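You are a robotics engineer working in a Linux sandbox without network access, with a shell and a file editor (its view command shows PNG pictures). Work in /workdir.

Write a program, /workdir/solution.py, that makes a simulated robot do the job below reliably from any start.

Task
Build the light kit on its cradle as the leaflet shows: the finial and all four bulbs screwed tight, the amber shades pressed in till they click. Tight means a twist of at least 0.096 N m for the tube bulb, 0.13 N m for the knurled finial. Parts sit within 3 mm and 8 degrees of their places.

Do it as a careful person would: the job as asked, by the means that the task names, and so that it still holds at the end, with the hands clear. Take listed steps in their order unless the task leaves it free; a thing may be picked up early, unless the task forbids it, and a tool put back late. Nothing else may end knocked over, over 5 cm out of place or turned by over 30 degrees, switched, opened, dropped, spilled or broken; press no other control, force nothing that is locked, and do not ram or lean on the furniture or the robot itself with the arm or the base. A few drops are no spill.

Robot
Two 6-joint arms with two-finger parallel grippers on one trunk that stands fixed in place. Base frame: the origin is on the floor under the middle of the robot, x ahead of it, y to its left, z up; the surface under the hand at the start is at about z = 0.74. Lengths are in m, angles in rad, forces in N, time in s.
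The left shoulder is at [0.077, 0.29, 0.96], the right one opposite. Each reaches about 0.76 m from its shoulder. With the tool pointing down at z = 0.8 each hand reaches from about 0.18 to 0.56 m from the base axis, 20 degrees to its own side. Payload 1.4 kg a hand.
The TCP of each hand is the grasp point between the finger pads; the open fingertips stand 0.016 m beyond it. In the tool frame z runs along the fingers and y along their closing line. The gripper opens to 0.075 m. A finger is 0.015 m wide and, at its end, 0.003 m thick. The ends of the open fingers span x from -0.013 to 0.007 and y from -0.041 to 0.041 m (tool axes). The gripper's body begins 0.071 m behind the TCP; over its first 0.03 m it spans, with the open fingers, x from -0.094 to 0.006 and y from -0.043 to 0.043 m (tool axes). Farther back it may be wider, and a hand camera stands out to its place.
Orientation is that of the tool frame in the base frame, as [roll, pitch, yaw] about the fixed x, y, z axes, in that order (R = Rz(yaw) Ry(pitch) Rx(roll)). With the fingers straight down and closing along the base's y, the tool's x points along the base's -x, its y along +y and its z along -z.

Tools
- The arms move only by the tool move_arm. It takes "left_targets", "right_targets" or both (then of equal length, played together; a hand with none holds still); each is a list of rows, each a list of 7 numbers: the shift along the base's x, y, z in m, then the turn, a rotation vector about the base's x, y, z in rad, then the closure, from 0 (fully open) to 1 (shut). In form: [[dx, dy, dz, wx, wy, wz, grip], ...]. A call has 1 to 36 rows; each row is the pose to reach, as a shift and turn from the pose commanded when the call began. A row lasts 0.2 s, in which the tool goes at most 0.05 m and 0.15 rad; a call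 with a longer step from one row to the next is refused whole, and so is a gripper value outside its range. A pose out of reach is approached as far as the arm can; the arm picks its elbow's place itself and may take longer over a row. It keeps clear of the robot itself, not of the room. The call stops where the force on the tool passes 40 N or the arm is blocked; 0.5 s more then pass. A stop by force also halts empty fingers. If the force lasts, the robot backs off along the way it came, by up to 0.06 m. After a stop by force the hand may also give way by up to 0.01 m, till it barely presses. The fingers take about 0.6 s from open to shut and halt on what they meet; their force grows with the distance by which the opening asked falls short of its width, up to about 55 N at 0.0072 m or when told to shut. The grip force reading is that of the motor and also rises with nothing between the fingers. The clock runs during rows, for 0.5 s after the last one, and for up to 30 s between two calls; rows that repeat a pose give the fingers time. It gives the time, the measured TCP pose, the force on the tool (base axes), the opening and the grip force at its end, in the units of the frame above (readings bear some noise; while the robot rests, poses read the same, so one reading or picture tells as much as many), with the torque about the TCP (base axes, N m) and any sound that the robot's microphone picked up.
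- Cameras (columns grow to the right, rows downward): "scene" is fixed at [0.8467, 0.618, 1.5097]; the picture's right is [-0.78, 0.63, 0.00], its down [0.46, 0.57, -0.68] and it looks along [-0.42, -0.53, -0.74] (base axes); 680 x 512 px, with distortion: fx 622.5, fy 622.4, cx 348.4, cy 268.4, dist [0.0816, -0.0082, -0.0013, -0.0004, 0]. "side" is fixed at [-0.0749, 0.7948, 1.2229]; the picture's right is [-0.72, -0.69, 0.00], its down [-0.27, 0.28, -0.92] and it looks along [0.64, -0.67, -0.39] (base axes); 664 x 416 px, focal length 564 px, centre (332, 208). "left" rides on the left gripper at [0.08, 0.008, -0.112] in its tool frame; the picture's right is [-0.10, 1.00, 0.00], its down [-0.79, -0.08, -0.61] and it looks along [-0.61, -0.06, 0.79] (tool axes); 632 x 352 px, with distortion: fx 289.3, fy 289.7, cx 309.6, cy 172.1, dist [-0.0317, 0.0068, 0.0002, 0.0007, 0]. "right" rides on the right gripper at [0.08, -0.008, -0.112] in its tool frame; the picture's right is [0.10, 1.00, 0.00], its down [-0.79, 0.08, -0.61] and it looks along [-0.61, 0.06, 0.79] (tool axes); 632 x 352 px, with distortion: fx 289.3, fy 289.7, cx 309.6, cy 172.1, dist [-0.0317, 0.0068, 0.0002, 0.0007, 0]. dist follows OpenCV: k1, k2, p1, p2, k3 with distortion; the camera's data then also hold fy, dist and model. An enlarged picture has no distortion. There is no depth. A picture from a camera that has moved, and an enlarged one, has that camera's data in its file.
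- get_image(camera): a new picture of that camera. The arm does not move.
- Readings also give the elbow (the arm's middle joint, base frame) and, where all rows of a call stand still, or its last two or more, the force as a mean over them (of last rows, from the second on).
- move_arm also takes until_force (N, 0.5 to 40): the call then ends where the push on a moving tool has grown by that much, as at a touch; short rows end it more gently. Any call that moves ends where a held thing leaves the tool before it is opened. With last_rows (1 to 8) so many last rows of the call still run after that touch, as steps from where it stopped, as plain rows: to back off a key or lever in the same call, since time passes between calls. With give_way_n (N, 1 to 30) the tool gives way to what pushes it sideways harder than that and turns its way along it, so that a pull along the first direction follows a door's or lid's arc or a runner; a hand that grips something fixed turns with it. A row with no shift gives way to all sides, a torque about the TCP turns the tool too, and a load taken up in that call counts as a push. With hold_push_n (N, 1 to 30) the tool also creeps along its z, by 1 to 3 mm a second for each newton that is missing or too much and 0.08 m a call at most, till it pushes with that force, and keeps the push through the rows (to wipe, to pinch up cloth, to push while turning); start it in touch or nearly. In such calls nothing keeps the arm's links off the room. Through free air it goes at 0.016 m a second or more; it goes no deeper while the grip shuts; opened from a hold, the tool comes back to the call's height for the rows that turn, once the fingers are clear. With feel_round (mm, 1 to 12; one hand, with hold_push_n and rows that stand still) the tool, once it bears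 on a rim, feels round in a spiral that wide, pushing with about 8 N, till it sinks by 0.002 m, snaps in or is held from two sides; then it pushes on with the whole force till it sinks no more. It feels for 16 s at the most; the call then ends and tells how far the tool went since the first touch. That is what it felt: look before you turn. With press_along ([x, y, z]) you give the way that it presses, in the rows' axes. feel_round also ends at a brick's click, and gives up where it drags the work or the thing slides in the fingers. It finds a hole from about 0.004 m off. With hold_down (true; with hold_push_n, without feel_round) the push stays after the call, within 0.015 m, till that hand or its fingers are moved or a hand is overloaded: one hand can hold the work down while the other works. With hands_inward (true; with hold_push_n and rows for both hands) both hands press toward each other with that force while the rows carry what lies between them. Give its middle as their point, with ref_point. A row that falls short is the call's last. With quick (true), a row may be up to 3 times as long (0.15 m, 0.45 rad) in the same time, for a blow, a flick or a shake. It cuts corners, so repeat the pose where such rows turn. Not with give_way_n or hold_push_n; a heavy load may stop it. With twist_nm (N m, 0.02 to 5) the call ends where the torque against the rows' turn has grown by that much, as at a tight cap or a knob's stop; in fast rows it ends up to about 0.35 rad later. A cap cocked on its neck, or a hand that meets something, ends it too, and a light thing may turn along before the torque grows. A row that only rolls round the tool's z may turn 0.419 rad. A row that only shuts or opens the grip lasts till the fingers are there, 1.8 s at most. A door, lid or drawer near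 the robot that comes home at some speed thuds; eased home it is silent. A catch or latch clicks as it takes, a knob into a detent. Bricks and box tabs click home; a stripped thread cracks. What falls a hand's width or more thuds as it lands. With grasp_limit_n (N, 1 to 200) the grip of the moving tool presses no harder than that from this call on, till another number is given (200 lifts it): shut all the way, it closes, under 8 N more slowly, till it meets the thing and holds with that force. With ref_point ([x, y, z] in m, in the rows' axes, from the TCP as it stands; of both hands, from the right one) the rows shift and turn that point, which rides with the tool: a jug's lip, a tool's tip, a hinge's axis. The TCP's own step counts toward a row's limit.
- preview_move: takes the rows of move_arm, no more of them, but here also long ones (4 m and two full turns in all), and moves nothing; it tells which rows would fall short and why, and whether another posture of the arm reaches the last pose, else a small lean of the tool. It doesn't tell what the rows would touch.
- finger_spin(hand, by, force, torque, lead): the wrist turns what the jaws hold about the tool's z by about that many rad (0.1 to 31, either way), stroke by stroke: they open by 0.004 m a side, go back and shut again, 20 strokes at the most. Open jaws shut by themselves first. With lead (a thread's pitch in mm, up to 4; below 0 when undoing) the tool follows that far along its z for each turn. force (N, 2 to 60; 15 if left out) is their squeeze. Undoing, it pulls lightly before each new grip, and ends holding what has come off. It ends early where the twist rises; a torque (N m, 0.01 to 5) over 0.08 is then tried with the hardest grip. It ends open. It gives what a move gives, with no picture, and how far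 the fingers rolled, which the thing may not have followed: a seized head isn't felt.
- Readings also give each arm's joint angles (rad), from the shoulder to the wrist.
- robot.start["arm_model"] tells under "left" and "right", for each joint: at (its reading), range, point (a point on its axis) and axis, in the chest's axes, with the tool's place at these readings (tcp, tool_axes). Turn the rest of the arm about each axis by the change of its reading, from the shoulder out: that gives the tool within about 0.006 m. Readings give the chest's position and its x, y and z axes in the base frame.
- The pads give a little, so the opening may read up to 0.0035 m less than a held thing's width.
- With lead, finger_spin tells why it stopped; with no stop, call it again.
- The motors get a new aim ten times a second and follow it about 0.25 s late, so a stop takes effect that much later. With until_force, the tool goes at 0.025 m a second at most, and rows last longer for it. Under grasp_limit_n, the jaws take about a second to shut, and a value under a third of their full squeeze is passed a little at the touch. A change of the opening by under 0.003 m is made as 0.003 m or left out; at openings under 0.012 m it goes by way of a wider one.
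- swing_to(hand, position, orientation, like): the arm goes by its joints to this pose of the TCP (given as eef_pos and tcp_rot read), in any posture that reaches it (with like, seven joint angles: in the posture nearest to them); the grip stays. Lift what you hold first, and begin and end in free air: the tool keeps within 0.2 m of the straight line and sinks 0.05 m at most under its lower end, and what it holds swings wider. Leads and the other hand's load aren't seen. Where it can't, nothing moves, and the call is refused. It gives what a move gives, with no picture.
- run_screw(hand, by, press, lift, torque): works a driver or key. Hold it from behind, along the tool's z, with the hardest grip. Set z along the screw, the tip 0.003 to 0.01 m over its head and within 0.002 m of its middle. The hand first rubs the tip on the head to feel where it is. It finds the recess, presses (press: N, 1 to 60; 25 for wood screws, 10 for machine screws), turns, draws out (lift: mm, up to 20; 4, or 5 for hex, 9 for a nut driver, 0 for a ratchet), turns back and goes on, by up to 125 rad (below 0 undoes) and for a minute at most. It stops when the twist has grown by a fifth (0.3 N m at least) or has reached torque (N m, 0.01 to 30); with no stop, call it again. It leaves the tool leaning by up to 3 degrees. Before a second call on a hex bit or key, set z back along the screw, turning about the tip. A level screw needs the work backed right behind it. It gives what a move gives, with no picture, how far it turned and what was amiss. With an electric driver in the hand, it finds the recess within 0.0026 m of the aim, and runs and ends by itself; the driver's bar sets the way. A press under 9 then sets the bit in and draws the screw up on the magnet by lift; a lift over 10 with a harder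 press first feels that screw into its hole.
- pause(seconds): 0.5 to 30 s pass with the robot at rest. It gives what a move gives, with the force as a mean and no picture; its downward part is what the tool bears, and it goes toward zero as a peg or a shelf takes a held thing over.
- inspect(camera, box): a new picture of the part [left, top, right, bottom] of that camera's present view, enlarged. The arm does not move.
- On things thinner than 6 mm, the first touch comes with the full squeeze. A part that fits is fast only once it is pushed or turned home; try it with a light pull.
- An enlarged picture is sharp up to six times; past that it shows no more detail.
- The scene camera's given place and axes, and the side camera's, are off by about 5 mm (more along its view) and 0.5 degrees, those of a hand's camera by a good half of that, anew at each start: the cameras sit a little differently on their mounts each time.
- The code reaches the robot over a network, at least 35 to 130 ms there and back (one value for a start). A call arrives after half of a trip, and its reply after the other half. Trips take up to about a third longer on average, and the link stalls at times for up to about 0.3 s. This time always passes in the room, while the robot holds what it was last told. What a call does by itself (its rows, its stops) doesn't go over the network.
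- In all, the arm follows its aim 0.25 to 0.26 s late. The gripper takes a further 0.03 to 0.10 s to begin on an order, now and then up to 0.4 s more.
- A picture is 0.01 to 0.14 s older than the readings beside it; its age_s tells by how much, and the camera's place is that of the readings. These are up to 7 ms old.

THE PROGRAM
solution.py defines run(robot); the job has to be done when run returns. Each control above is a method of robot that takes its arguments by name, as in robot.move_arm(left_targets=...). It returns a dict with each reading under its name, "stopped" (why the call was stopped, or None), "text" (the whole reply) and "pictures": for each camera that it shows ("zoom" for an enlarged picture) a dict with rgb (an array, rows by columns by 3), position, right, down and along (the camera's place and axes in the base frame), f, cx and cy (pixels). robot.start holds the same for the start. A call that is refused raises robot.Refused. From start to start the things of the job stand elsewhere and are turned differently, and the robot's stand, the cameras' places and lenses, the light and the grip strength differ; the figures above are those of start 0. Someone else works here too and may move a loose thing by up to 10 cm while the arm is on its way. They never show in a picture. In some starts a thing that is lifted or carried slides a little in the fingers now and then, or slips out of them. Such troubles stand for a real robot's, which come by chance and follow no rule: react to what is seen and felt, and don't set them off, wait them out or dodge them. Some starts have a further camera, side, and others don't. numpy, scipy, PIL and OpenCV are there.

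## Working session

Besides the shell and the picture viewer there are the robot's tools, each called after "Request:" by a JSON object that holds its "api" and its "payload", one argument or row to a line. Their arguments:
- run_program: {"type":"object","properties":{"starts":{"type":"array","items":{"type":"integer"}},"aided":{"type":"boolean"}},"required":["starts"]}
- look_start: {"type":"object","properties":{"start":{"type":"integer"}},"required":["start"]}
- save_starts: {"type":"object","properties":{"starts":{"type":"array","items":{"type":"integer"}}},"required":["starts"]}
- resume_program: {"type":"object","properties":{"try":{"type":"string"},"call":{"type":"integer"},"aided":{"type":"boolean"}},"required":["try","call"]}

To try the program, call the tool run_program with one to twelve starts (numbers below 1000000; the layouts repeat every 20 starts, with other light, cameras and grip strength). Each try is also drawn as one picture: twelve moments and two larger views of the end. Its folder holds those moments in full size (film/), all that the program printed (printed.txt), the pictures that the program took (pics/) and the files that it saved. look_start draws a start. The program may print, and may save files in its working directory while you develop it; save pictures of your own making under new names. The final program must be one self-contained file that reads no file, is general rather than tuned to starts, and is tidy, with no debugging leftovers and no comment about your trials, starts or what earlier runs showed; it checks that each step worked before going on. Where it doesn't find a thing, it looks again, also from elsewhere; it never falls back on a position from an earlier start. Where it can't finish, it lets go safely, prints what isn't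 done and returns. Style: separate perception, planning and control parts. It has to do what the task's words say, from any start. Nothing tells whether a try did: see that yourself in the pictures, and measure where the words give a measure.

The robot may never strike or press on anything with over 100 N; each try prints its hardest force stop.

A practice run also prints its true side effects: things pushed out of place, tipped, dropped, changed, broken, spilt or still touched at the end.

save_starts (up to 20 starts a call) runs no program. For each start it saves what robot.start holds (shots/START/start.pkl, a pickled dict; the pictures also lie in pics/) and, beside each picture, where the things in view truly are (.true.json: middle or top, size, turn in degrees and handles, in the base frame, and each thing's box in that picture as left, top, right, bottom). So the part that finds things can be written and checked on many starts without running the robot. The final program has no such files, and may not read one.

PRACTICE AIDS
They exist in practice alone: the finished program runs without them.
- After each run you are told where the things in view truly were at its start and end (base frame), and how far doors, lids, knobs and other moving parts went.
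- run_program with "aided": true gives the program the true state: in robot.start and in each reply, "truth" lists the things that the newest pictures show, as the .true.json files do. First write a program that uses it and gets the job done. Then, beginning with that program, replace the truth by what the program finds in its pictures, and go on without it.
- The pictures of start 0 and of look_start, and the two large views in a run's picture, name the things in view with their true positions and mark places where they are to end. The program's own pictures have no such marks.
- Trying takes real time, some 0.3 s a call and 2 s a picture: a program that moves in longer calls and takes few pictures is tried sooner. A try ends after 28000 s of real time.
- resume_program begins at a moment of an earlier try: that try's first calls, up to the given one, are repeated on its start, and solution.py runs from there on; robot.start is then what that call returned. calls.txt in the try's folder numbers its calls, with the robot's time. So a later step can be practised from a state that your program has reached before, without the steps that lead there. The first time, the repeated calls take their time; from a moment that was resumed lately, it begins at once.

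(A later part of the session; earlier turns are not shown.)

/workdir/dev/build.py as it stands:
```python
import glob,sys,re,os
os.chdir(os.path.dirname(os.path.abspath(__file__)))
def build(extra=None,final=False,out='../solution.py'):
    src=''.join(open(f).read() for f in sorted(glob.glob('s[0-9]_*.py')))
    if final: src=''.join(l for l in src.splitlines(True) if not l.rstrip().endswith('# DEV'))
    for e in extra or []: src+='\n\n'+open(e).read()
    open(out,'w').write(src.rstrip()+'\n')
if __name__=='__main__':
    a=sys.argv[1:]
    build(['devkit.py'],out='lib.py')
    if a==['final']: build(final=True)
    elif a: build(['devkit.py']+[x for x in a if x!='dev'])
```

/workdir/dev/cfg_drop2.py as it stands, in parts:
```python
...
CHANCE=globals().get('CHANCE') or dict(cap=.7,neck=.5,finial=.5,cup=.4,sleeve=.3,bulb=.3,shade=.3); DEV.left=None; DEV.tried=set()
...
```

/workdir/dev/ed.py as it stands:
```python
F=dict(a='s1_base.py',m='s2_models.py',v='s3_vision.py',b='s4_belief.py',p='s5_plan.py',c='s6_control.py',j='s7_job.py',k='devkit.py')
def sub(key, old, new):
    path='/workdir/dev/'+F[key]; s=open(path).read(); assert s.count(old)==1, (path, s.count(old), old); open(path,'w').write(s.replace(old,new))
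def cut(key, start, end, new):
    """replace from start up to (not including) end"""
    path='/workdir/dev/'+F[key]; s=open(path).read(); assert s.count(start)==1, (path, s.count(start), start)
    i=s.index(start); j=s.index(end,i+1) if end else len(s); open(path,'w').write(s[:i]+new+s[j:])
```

```bash
cd /workdir && sed -n 300,560p dev/s4_belief.py
```

```text
    def attach(self, arm, part, height):
        """Lets a part ride with the fingers, which have centred it at some height above its foot."""
        local, pivot = inv(arm.tool.pose) @ part.pose, UP * height
        local = hinge(carry(local, pivot), between(local[:3, 2], unit(local[:3, 2] * (1, 0, 1)))) @ local
        local = shifted(local, -carry(local, pivot) * (0, 1, 0))
        part.put(arm.tool.pose @ local, spread((0.7, 0.4, 0.7), (0.4, 1.5, 0.4)), arm.tool, pivot)

    def without(self, part):
        return [thing for thing in self.things if thing is not part]

    def missing(self):
        """The kinds of which not all parts are accounted for."""
        return [kind for kind, count in PARTS.items() if sum(thing.kind == kind for thing in self.things) < count]

    def read(self, reply):
        for arm in self.arms.values():
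            arm.read(reply)

    def hidden(self, view, points):
        return np.any([hand_cover(arm.tool.pose, arm.opening)(view, points) for arm in self.arms.values()], 0)

    def picture(self, arm, box=None):
        reply = self.robot.get_image(camera=arm.name) if box is None else \
            self.robot.inspect(camera=arm.name, box=[int(side) for side in box])
        view = View(next(iter(reply["pictures"].values())))
        view.call = self.robot.calls  # DEV
        arm.read_view(view)
        view.pose = arm.camera.pose
        return view

    def close_up(self, arm, view, points):
        """An enlarged picture of the part of `view` that shows some points."""
        pixels = view.project(points)
        half = np.clip((np.ptp(pixels, axis=0) / view.size).max() * 0.7, 0.1, 0.5) * view.size
        middle = np.clip((pixels.min(0) + pixels.max(0)) / 2, half, view.size - half)
        return self.picture(arm, np.r_[middle - half, middle + half])

    def sight(self, arm, view, bodies):
        return Sight(view, arm.camera, bodies,
                     lambda seen: predict_outline(seen, bodies, self.things, self.board, self.hidden))

    def rate(self, view, solid, motions, others, slack=0.5 * MM):
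        """How well a view shows a solid, up to 1, after each of a stack of motions; about 0.08 is mere chance."""
        blur = max(1.5, slack * view.f[0] / norm(solid.middle - view.eye))
        strides = np.round((carry(motions, solid.middle) - solid.middle) / (9 * MM)) * 9 * MM
        hits, points = np.zeros((2, len(motions)))
        for stride in np.unique(strides, axis=0):
            own, near = (strides == stride).all(1), Solid(solid.kind, shifted(solid.pose, stride))
            outline = predict_outline(view, [near], others + [near], self.board, self.hidden, spacing=4.0)
            hits[own], points[own] = sharpness(view, outline, motions[own] @ pose(p=-stride), blur, solid.shape.clear)
        return 0.08 + (hits - 0.08 * points) / (points.max() + 10)

    def track(self, view, part, motions):
        """Moves a part by the one of some motions after which the view shows it clearly better; tells whether it did."""
        if self.in_view(view, part, self.without(part)) < 0.1:
            return False
        travel = norm(carry(motions, part.points) - part.points).mean(1)
        scores = self.rate(view, part, motions, self.without(part)) - travel - 0.3 * norm(rotvec(motions[:, :3, :3]))
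        DEV.sought(part, scores, travel < 1.5 * MM, motions)  # DEV
        if scores.max() < scores[travel < 1.5 * MM].max() + 0.03:
            return False
        part.local = inv(part.above) @ motions[scores.argmax()] @ part.pose
        part.refresh()
        return True

    def align(self, arm, views):
        """Fits everything to some views that were taken from one place."""
        sights = [self.sight(arm, view, [self.board] + self.things) for view in views]
        confirmed = fit(self.belief, sights)
        for thing in self.things:
            marks = confirmed.get(thing, [])
            thing.support = np.mean(marks) if len(marks) >= 15 else np.nan
        DEV.looked(self, arm, sights, confirmed)  # DEV
        for view in views:
            view.pose = arm.camera.pose

    def in_view(self, view, solid, others):
        """The share of a solid's outline that a view can show."""
        whole = predict_outline(view, [solid], [solid], self.board, margin=-2000)
        return len(predict_outline(view, [solid], others + [solid], self.board, self.hidden)) / max(len(whole), 1)

    def look(self, arm, part=None, motions=None, sigma=None):
        """Fits everything to a new picture, and to an enlarged one of a part.

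        The part may have crept by about `sigma`, or have made one of `motions`.
        """
        views = [self.picture(arm)]
        standing = [thing for thing in self.things if not thing.parent]
        snap(self.belief, self.sight(arm, views[0], [self.board] + standing), arm.lose_faith)
        views[0].pose = arm.camera.pose
        if motions is not None:
            self.belief.loosen(part.slot, sigma * (3 if self.track(views[0], part, motions) else 1))
        if part is not None:
            views.append(self.close_up(arm, views[0], part.points))
        self.align(arm, views)
        return views[0]

    def audit(self, arm, view):
        """Forgets the loose things that the last look didn't confirm and an enlarged picture doesn't show either."""
        for thing in [t for t in self.things if t.support < 0.15 and not (t.mounted or t.parent)]:
            if self.in_view(view, thing, self.without(thing)) > 0.6:
                seen = self.close_up(arm, view, thing.points)
                score = self.rate(seen, thing, shifts_within(3 * MM, 0.5 * MM), self.without(thing)).max()
                DEV.say('audit', thing.kind, thing.foot * 1000, 'sup %.2f score %.2f' % (thing.support, score))  # DEV
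                if score < 0.14:
                    self.forget(thing)

    def look_at_loose(self, arm, part):
        """Looks at a loose part, which may have been nudged; tells whether it is there."""
        sigma = spread((0.5, 0.5, 0.1), 0.1 if part.plumb else 1)
        self.audit(arm, self.look(arm, part, shifts_within(8 * MM, MM), sigma))
        return part in self.things and not part.support < 0.2

    def look_at_mounted(self, arm, part):
        """Looks at a part on the kit, which may sit higher or lower than thought; tells whether it is there."""
        self.look(arm, part, pose(p=np.outer(np.arange(-8, 30, 0.5) * MM, UP)), spread((0.1, 0.1, 0.5), 0.1))
        return not part.support < 0.2

    def look_at_held(self, arm, part):
        """Looks at a part between the fingers, which may have tipped there, or slid as far as their tips."""
        tool = arm.tool.pose
        farthest = part.points[:, 2].max() - carry(tool, FINGERTIPS)[:, 2].min()
        motions = [hinge(tool[:3, 3], tool[:3, 1] * tilt * DEG) @ pose(p=-UP * slide * MM)
                   for tilt in range(-18, 19, 2) for slide in range(-6, 6 + max(int(farthest / MM), 0))]
        self.look(arm, part, np.array(motions), spread((0.4, 0.1, 0.4), (0.1, 0.6, 0.1)))

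    def look_at_fingers(self, arm):
        """Finds out more about where the hand's camera sits against its fingers."""
        view = self.picture(arm)
        tips = carry(arm.tool.pose, np.array([(0, -45, 16), (0, 45, 16), (-35, 0, -24)]) * MM)
        sights = [Sight(seen, arm.camera, [arm.tool], lambda v: finger_outline(v, arm.tool.pose, arm.opening))
                  for seen in (view, self.close_up(arm, view, tips))]
        fit(self.belief, sights)

    def find_kit(self, arm):
        """Looks for the kit and, if it is in view, makes its frame that of the scene."""
        view = self.picture(arm)
        mask = open_parts(view, [], self.hidden)
        bodies, scores = scan(view, mask, mask, "body", [np.eye(4)], ((-0.25, -0.6), (0.3, 0.6)), lambda spots: 0)
        best, kit, shifts = 0, None, shifts_within(30 * MM, 3 * MM)
        for yaw in np.arange(-45, 45, 3) * DEG:
            guess = bodies[scores.argmax()] @ pose(turn(yaw * UP))
            solids = [Solid(kind, guess @ pose(p=spot)) for kind, spot in KIT]
            fits = likeness(view, predict_outline(view, solids, solids, Board(guess), spacing=6.0), shifts, 2.5, mask)
            if fits.max() > best:
                best, kit = fits.max(), shifts[fits.argmax()] @ guess
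        DEV.say('kit', scores.max(), best, kit[:3, 3] + self.AHEAD, rotvec(kit[:3, :3]) / DEG)  # DEV
        if best < 0.15:
            return False
        self.base.put(inv(kit) @ self.base.pose, spread((25, 25, 8), (0.3, 0.3, 4)), pivot=kit[:3, 3] + self.AHEAD)
        kit_things = [self.add(kind, pose(p=spot), self.FIXED) for kind, spot in KIT]
        for thing in kit_things:
            thing.mounted = True
        self.look(arm)
        self.look(arm, kit_things[0])
        if np.nanmean([0] + [thing.support for thing in kit_things]) > 0.3:
            return True
        self.things = []
        self.base.put(pose(p=-self.AHEAD), self.FIXED)
        return False

    @staticmethod
    def has_room(spot, radius, solids):
        """Whether a circle on the ground is free of the lower parts of some solids."""
        for solid in solids:
            rings = carry(solid.pose, np.outer(np.linspace(0, solid.shape.height, 5), UP))
            if (norm((rings - spot)[:, :2]) < radius + solid.shape.radius)[rings[:, 2] < 0.035].any():
                return False
        return True

    def refine(self, view, guesses, fallen):
        """The solid that a view shows best near some guesses, and how well its outline is seen.

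        One that has `fallen` may lean on something.
        """
        patch, stay = Patch(view, self.board, open_parts(view, self.things, self.hidden)), np.eye(4)[None]

        def edges(solid, motions, size):
            return self.rate(view, solid, motions, self.things, 2 * MM * size)

        def judged(solid, handicap=0.0):
            outline = predict_outline(view, [solid], self.things + [solid], self.board, self.hidden)
            blur = max(1.5, MM * view.f[0] / norm(solid.middle - view.eye))
            score = edges(solid, stay, 0.2)[0] + likeness(view, outline, stay, blur)[0]
            DEV.say('   lean' if handicap else '   rival', solid.kind, (solid.foot * 1000).round(), solid.axis, '%.2f %.2f' % (score, patch.share(solid, stay)[0]))  # DEV
            return score + patch.share(solid, stay)[0] - handicap, score, solid

        def resting(solid):
            level = solid.shape.lowest(solid.pose)
            return judged(climb(solid, level, spread((2.5, 2.5, 0), (0, 0, 6)), (1, 0.6, 0.3, 0.15), edges))

        def leaning(solid):
            level = solid.shape.lowest(solid.pose)
            solid = climb(solid, level, spread(4, 12), (1, 0.8, 0.6, 0.4),
                          lambda s, motions, _: patch.share(s, motions))
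            return climb(solid, level, spread(2.5, 5), (1, 0.7, 0.4, 0.2),
                         lambda s, motions, size: edges(s, motions, size) + patch.share(s, motions))

        results = [resting(guess) for guess in guesses]
        results += [judged(leaning(result[2]), 0.1) for result in sorted(results, key=lambda r: -r[0])[:2 * fallen]]
        best = max(results, key=lambda result: result[0])[2]
        if fallen and best.shape.flat:      # it looks much the same either way up
            spot = np.r_[best.middle[:2], self.board.level(best.middle)]
            results += [resting(Solid(best.kind, best.shape.resting(spot, tilt))) for tilt in (0, np.pi)]
        return max(results, key=lambda result: result[0])[:0:-1]

    def confirm(self, arm, view, guesses, fallen):
        """Takes an enlarged picture of some rival guesses; if it bears one out, adds that part to the scene."""
        seen = self.close_up(arm, view, np.vstack([guess.points for guess in guesses]))
        guess, score = self.refine(seen, guesses, fallen)
        if score < 0.38:
            return False
        known, stand, spot = list(self.things), None, guess.middle * (1, 1, 0)
        if guess.kind in STANDS and not fallen and self.has_room(spot, 0, self.loose(STANDS[guess.kind])):
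            stand = self.add(STANDS[guess.kind], pose(p=spot), spread((3, 3, 0.1), 0.1))
        part = self.add(guess.kind, guess.pose, self.FIXED)
        ground, pivot = spot + UP * guess.shape.lowest(guess.pose), UP * guess.shape.height / 2
        if abs(guess.axis[2]) > np.cos(2 * DEG):
            part.put(guess.shape.resting(ground, np.pi * (guess.axis[2] < 0)), spread((3, 3, 0.5), 0.1))
        else:
            lies_level = abs(guess.axis[2]) < 0.01 and abs(ground[2] - self.board.level(spot)) < 0.1 * MM
            part.put(guess.pose, spread((3, 3, 0.3 if lies_level else 1.5), 4), pivot=pivot)
        self.align(arm, [seen])
        DEV.tell('   fitted', part)  # DEV
        if stand:
            stand.put(pose(p=part.foot * (1, 1, 0)), spread((1, 1, 0.1), 0.1))
        if not part.support > 0.45:
            self.things = known
        return part in self.things

    def discover(self, arm, fallen, hints):
        """Adds the missing parts that the camera sees on the ground, where they may have `fallen`, or as hinted."""
        view = self.look(arm)
        self.audit(arm, view)
        for hint in hints:
            if hint.kind in self.missing() and \
                    self.rate(view, hint, shifts_within(2 * MM, MM), self.things).max() > 0.14:
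                self.confirm(arm, view, [hint], fallen)
        mask = open_parts(view, self.things, self.hidden)
        strange, region = strange_parts(view, self.board, mask), GROUND if fallen else (BOARD.min(0), BOARD.max(0))
        guesses = Guesses({kind: scan(view, mask, strange, kind, rest_poses(kind, fallen), region, self.board.level)
                           for kind in self.missing()})
        refuted = 0
        while refuted < 6 and (rivals := guesses.rivals(view, self.missing())):
            obstacles = [thing for thing in self.things if thing.kind not in STANDS.values()]
            possible = [guess for guess in rivals if self.has_room(guess.middle, 0.3 * guess.shape.radius, obstacles)
                        and self.in_view(view, guess, self.things) > (0.4 if fallen else 0.6)]
            DEV.say('rivals', len(rivals), len(possible), '%.2f' % guesses.scores.max())  # DEV
            if possible and possible[0] is rivals[0] and self.confirm(arm, view, possible, fallen):
                guesses.explain(view, open_parts(view, self.things[-1:], self.hidden))
                guesses.drop(self.things[-1])
            else:
                refuted += rivals[0] in possible
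                for guess in possible if rivals[0] in possible else rivals[:1]:
                    guesses.drop(guess)
```

```bash
cd /workdir/dev && PYTHONPATH=. python3 - <<'E'
from ed import *
sub('b','"""Moves a part by the one of some motions after which the view shows it clearly better; tells whether it did."""','"""Moves a part by the one of some motions that the view clearly favours; tells whether there was one."""')
E
cat > cfg_stack.py <<'E'
ONLY=('cap','neck','finial'); CHANCE=dict(cap=.7,neck=1,finial=1)
E
cd /workdir && python3 dev/build.py dev cfg_stack.py cfg_drop2.py && python3 -m py_compile solution.py && echo ok && cat dev/drops.py && sed -n 1,200p dev/s5_plan.py
```

```text
ok
import re,sys,glob
tot={}
for d in sorted(glob.glob(f'/workdir/runs/{sys.argv[1]}_*')):
    cur=None
    for l in open(d+'/log.txt'):
        l=re.sub(r' +',' ',l.strip()).replace('[ ','[').replace('. ',' ').replace('.]',']')
        m=re.match(r'\[(\d+) \d+s\] DROP (.*?) (\[.*\])',l)
        if m or (cur is None and l.startswith('Setback')): cur=[d[-2:],m[1] if m else '', (m[2].split()[-1]+m[3]) if m else 'NAT']
        if cur is None: continue
        if 'fitted' in l:
            m=re.search(r'#(\d+) \w+ \[(\S+) (\S+) (\S+?) ?\] tilt \[(.*?)\] sup (\S+)',l); t=m[5].split()
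            cur.append('F#%s(%.0f,%.0f,%.0f|%s|%s)'%(m[1],float(m[2]),float(m[3]),float(m[4]),'up' if len(t)==2 else t[2],m[6][1:]))
        if 'PLAN board' in l: cur.append('hop')
        if l.startswith('Setback') and 'injected' not in l: cur.append('!'+' '.join(l.split()[-3:]))
        if l.startswith('Done') or 'GIVE UP' in l:
            ok=l.startswith('Done'); k=l.split()[-1]; tot.setdefault(k,[0,0]); tot[k][0]+=ok; tot[k][1]+=1
            if len(sys.argv)>2 or not ok or len(cur)>4 or '|up|' not in cur[-1]: print('ok  ' if ok else 'FAIL',*cur[:14])
            cur=None
print(tot)


# ============================================================================
# Planning
# ============================================================================


@dataclass
class Grip:
    """How a kind of part is held."""
    heights: tuple      # mm above its foot at which the pads may meet it, the best first
    floor: float        # mm above its foot under which the fingers stay
    force: float        # N


GRIPS = dict(cap=Grip((5, 3), 1.5, 20), neck=Grip((13,), 3, 18), finial=Grip((9,), 1.5, 60),
             cup=Grip((8, 4.5), 1.5, 18), sleeve=Grip((24, 12), 16, 15), bulb=Grip((46, 58, 35), 25, 20),
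             shade=Grip((78, 65), 30, 45))
FINGER_ROOM = 7 * MM
MAX_LEAN = 56 * DEG     # of the fingers, from straight down
THREADS = dict(finial=(1.33 * MM, 0.13), bulb=(2.55 * MM, 0.096))     # pitch, and the twist in N m that is tight
ANGLES = np.arange(-180, 180, 5) * DEG


@dataclass(eq=False)
class Place:
    """Where a part belongs."""
    name: str
    kind: str
    home: np.ndarray        # the part's pose when it is home
    rest: float             # height at which its foot comes to rest, before it is screwed or pressed home
    entries: np.ndarray     # heights at which its foot has to go over or into something
    part: Thing = None      # the part that sits there

    @property
    def foot(self):
        return self.home[:3, 3]

    def at(self, height):
        return shifted(self.home, UP * (height - self.foot[2]))

    def admits(self, part, entry, floor):
        """Whether a part that was lowered past an entry toward a floor has gone in, rather than onto or beside it."""
        depth, aside = entry - part.foot[2], norm((part.foot - self.foot)[:2])
        entered = entry <= self.rest or (depth > 0.7 * MM and aside < 3 * MM + 0.2 * depth)
        return entered and self.rest - 3.5 * MM < part.foot[2] < floor + (3.5 if tilt_of(self.home) < 0.1 else 9) * MM


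def leaflet():
    """The places in the order in which they are filled; far sockets first, as the hand reaches over the near ones."""
    centre = {"": 0 * UP}
    sockets = dict(zip(("far right ", "far left ", "near right ", "near left "), SOCKET_SPOTS))
    return [Place(name + kind, kind, pose(p=spot + UP * home * MM), rest * MM, np.array(entries) * MM)
            for kind, spots, home, rest, entries in (
                ("cap", centre, 52, 52, [97.5]), ("neck", centre, 66, 66, [97.5]), ("finial", centre, 88, 95.5, [97.5]),
                ("cup", sockets, 46, 46, [83.8]), ("sleeve", sockets, 48.2, 48.2, [83.8]),
                ("bulb", sockets, 69, 76.2, [83.8]), ("shade", sockets, 48, 49.2, [146, 59]))
            for name, spot in spots.items()]


def spare_place(kind, at):
    """A place on the board; a part that stands there may have to go onto its stand."""
    stand = SHAPES[STANDS[kind]].height if kind in STANDS and at[2, 2] > 0.9 else -1
    return Place("board", kind, at, at[2, 3], np.array([max(at[2, 3], stand)]))


@dataclass(frozen=True)
class Hold:
    """How the fingers hold a part: at a height above its foot, and leaning from its axis by an angle."""
    kind: str
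    height: float
    lean: float

    def setback(self):
        """How far the TCP stays behind that point, so that the fingertips keep off what the part rests on."""
        axes, shape = hand_axes(0, self.lean), SHAPES[self.kind]
        tips = FINGERTIPS @ axes.T
        rests = ((-UP, self.height - GRIPS[self.kind].floor * MM, 0.45),
                 (UP, shape.height - self.height - 1.5 * MM, 0.6),
                 (np.array([np.sign(self.lean), 0, 0]), shape.radius - 1.5 * MM, 0.7))
        return max([0] + [((tips @ down).max() - room) / (down @ axes[:, 2])
                          for down, room, least in rests if down @ axes[:, 2] > least])

    def tool(self, at, spin):
        """The tool's pose about a part at a pose, turned by an angle, or each of several, round the part's axis."""
        axes = hand_axes(spin, self.lean)
        return at @ pose(axes, UP * self.height - axes[..., 2] * self.setback)

    def carrying(self, part, at, spin):
        """The tool's pose that brings the part between its fingers, as it is seen to sit there, to a pose."""
        axes = self.tool(at, spin)[:3, :3]
        axes = turn(between(axes @ part.local[:3, 2], at[:3, 2])) @ axes
        return pose(axes, at[:3, 3] - axes @ part.local[:3, 3])

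    def rise(self, at):
        """How far over its grip the hand waits while it looks at a part at a pose."""
        return Solid(self.kind, at).points[:, 2].max() - carry(at, UP * self.height)[2] + 30 * MM


def open_width(kind):
    return min(2 * (SHAPES[kind].radius + FINGER_ROOM), 0.075)


def wire_points(corners, spacing):
    """Points along the lines between all pairs of corners."""
    return np.vstack([np.linspace(a, b, 2 + int(norm(b - a) / spacing)) for a, b in itertools.combinations(corners, 2)])


def hand_points(opening):
    """Points that stand for the hand, its camera and the wrist, in tool axes."""
    fingers = [wire_points(on_finger(block, side, opening), spacing * MM)
               for block, spacing in zip(FINGER_BLOCKS, (6, 15)) for side in (-1, 1)]
    camera = np.array(list(itertools.product((66, 102), (-24, 24), (-134, -98)))) * MM
    stick = np.array(list(itertools.product((-10, 70), (-14, 14), (-108,)))) * MM
    palm = np.array(list(itertools.product((-94, 7), (-45, 45), (-71, -125)))) * MM
    return np.vstack(fingers + [wire_points(corners, 12 * MM) for corners in (camera, stick, palm)])


class Relief:
    """How high things stand over each spot of the table, with their sides pushed out by a margin."""
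    CORNER, CELLS = np.array([-0.55, -0.85]), (900, 1700)

    def __init__(self, solids, margin):
        x, y = (self.CORNER[k] + np.arange(self.CELLS[k]) * MM for k in (0, 1))
        self.top = np.full(self.CELLS, TABLE, np.float32)
        (near, right), (far, left) = BOARD.min(0) - margin, BOARD.max(0) + margin
        self.top[np.ix_((x > near) & (x < far), (y > right) & (y < left))] = 0
        self.top[:, (y < right - 0.04) | (y > left + 0.08)] = 0.04
        leaflet = x - (BOARD[:, 0].max() + 0.015 - margin)
        self.top = np.maximum(self.top, np.where(leaflet > 0, np.minimum(0.02 + 2.5 * leaflet, 0.3), TABLE)[:, None],
                              dtype=np.float32)
        discs = []
        for solid in solids:
            r, z = solid.shape.r, solid.shape.z
            share = np.linspace(0, len(r) - 1, 1 + (len(r) - 1) * (1 if solid.upright else 6))
            for radius, height in zip(*(np.interp(share, np.arange(len(r)), values) for values in (r, z))):
                centre = solid.foot + solid.axis * height
                discs.append((centre[2] + radius * norm(solid.axis[:2]), *centre[:2], radius + margin))
        for top, *centre, radius in sorted(discs):
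            cv2.circle(self.top, self.cell(np.array(centre))[::-1].tolist(), round(radius / MM), top, -1)

    def cell(self, spots):
        return np.clip(np.round((spots - self.CORNER) / MM).astype(int), 0, np.array(self.CELLS) - 1)

    def headroom(self, tools, points):
        """How far each of a stack of tool poses could sink before one of its points met something."""
        placed = carry(tools, points)
        cell = self.cell(placed[..., :2])
        return (placed[..., 2] - self.top[cell[..., 0], cell[..., 1]]).min(-1)


def joint_room(arm, tools):
    """How far, in rad, the arm stays from its limits and from a stretched elbow at each of a stack of poses."""
    angles, bend = arm.angles_for(tools)
    low, high = arm.linkage.range.T
    return np.minimum(np.minimum(angles - low, high - angles).min(1), (bend - 0.4) / 2)


def within_limits(arm, tools):
    """A stack of poses, each turned about its TCP till the joints are off their ends and the elbow isn't stretched."""
    low, high = arm.linkage.range.T
    tools = np.array(tools)
    for _ in range(25):
        angles, bend = arm.angles_for(tools)
        excess = angles - np.clip(angles, low + 0.05, high - 0.05)
        excess[:, 3] += np.clip(0.3 * (0.45 ** 2 - bend ** 2), 0, 0.05)
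        for k in np.flatnonzero(norm(excess) > 0.003):
            axes = arm.linkage.forward(angles[k])[2] @ arm.foot.pose[:3, :3].T
            tools[k] = moved(tools[k], np.r_[0, 0, 0, -0.6 * excess[k] @ axes])
    return tools


class Room:
    """Tells where a hand with some opening fits in between solids."""

    def __init__(self, opening, solids, margin):
        self.tight, self.wide = Relief(solids, margin), Relief(solids, 10 * MM)
        self.points = hand_points(opening)
        self.bulk = self.points[self.points[:, 2] < -0.045]
        self.sight = np.outer(np.linspace(0.3, 1, 15), (0.08, 0, -0.112))      # the line from the camera to the fingers

    def costs(self, tools):
        """For a stack of tool poses: up to 1 for lack of room, 1 for a blocked view; inf where the hand doesn't fit."""
        costs = np.where(self.tight.headroom(tools, self.bulk) > 4 * MM, 0.0, np.inf)
        tools, ok = tools[costs == 0], costs == 0
        costs[ok] = np.where(self.tight.headroom(tools, self.points) > 0.5 * MM,
                             np.clip(1 - self.wide.headroom(tools, self.bulk) / (10 * MM), 0, 1)
                             + (self.tight.headroom(tools, self.sight) < 0), np.inf)
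        return costs


class Site:
    """A pose in which a part is taken or set down; `rise` is how far the hand has to go up to get clear of it."""

    def __init__(self, at, room, rise=None):
        self.at, self.room, self.rise, self.known = at, room, rise, {}

    def costs(self, arm, hold):
        """What it costs to work here with each of ANGLES as the spin; inf where it can't be done."""
```

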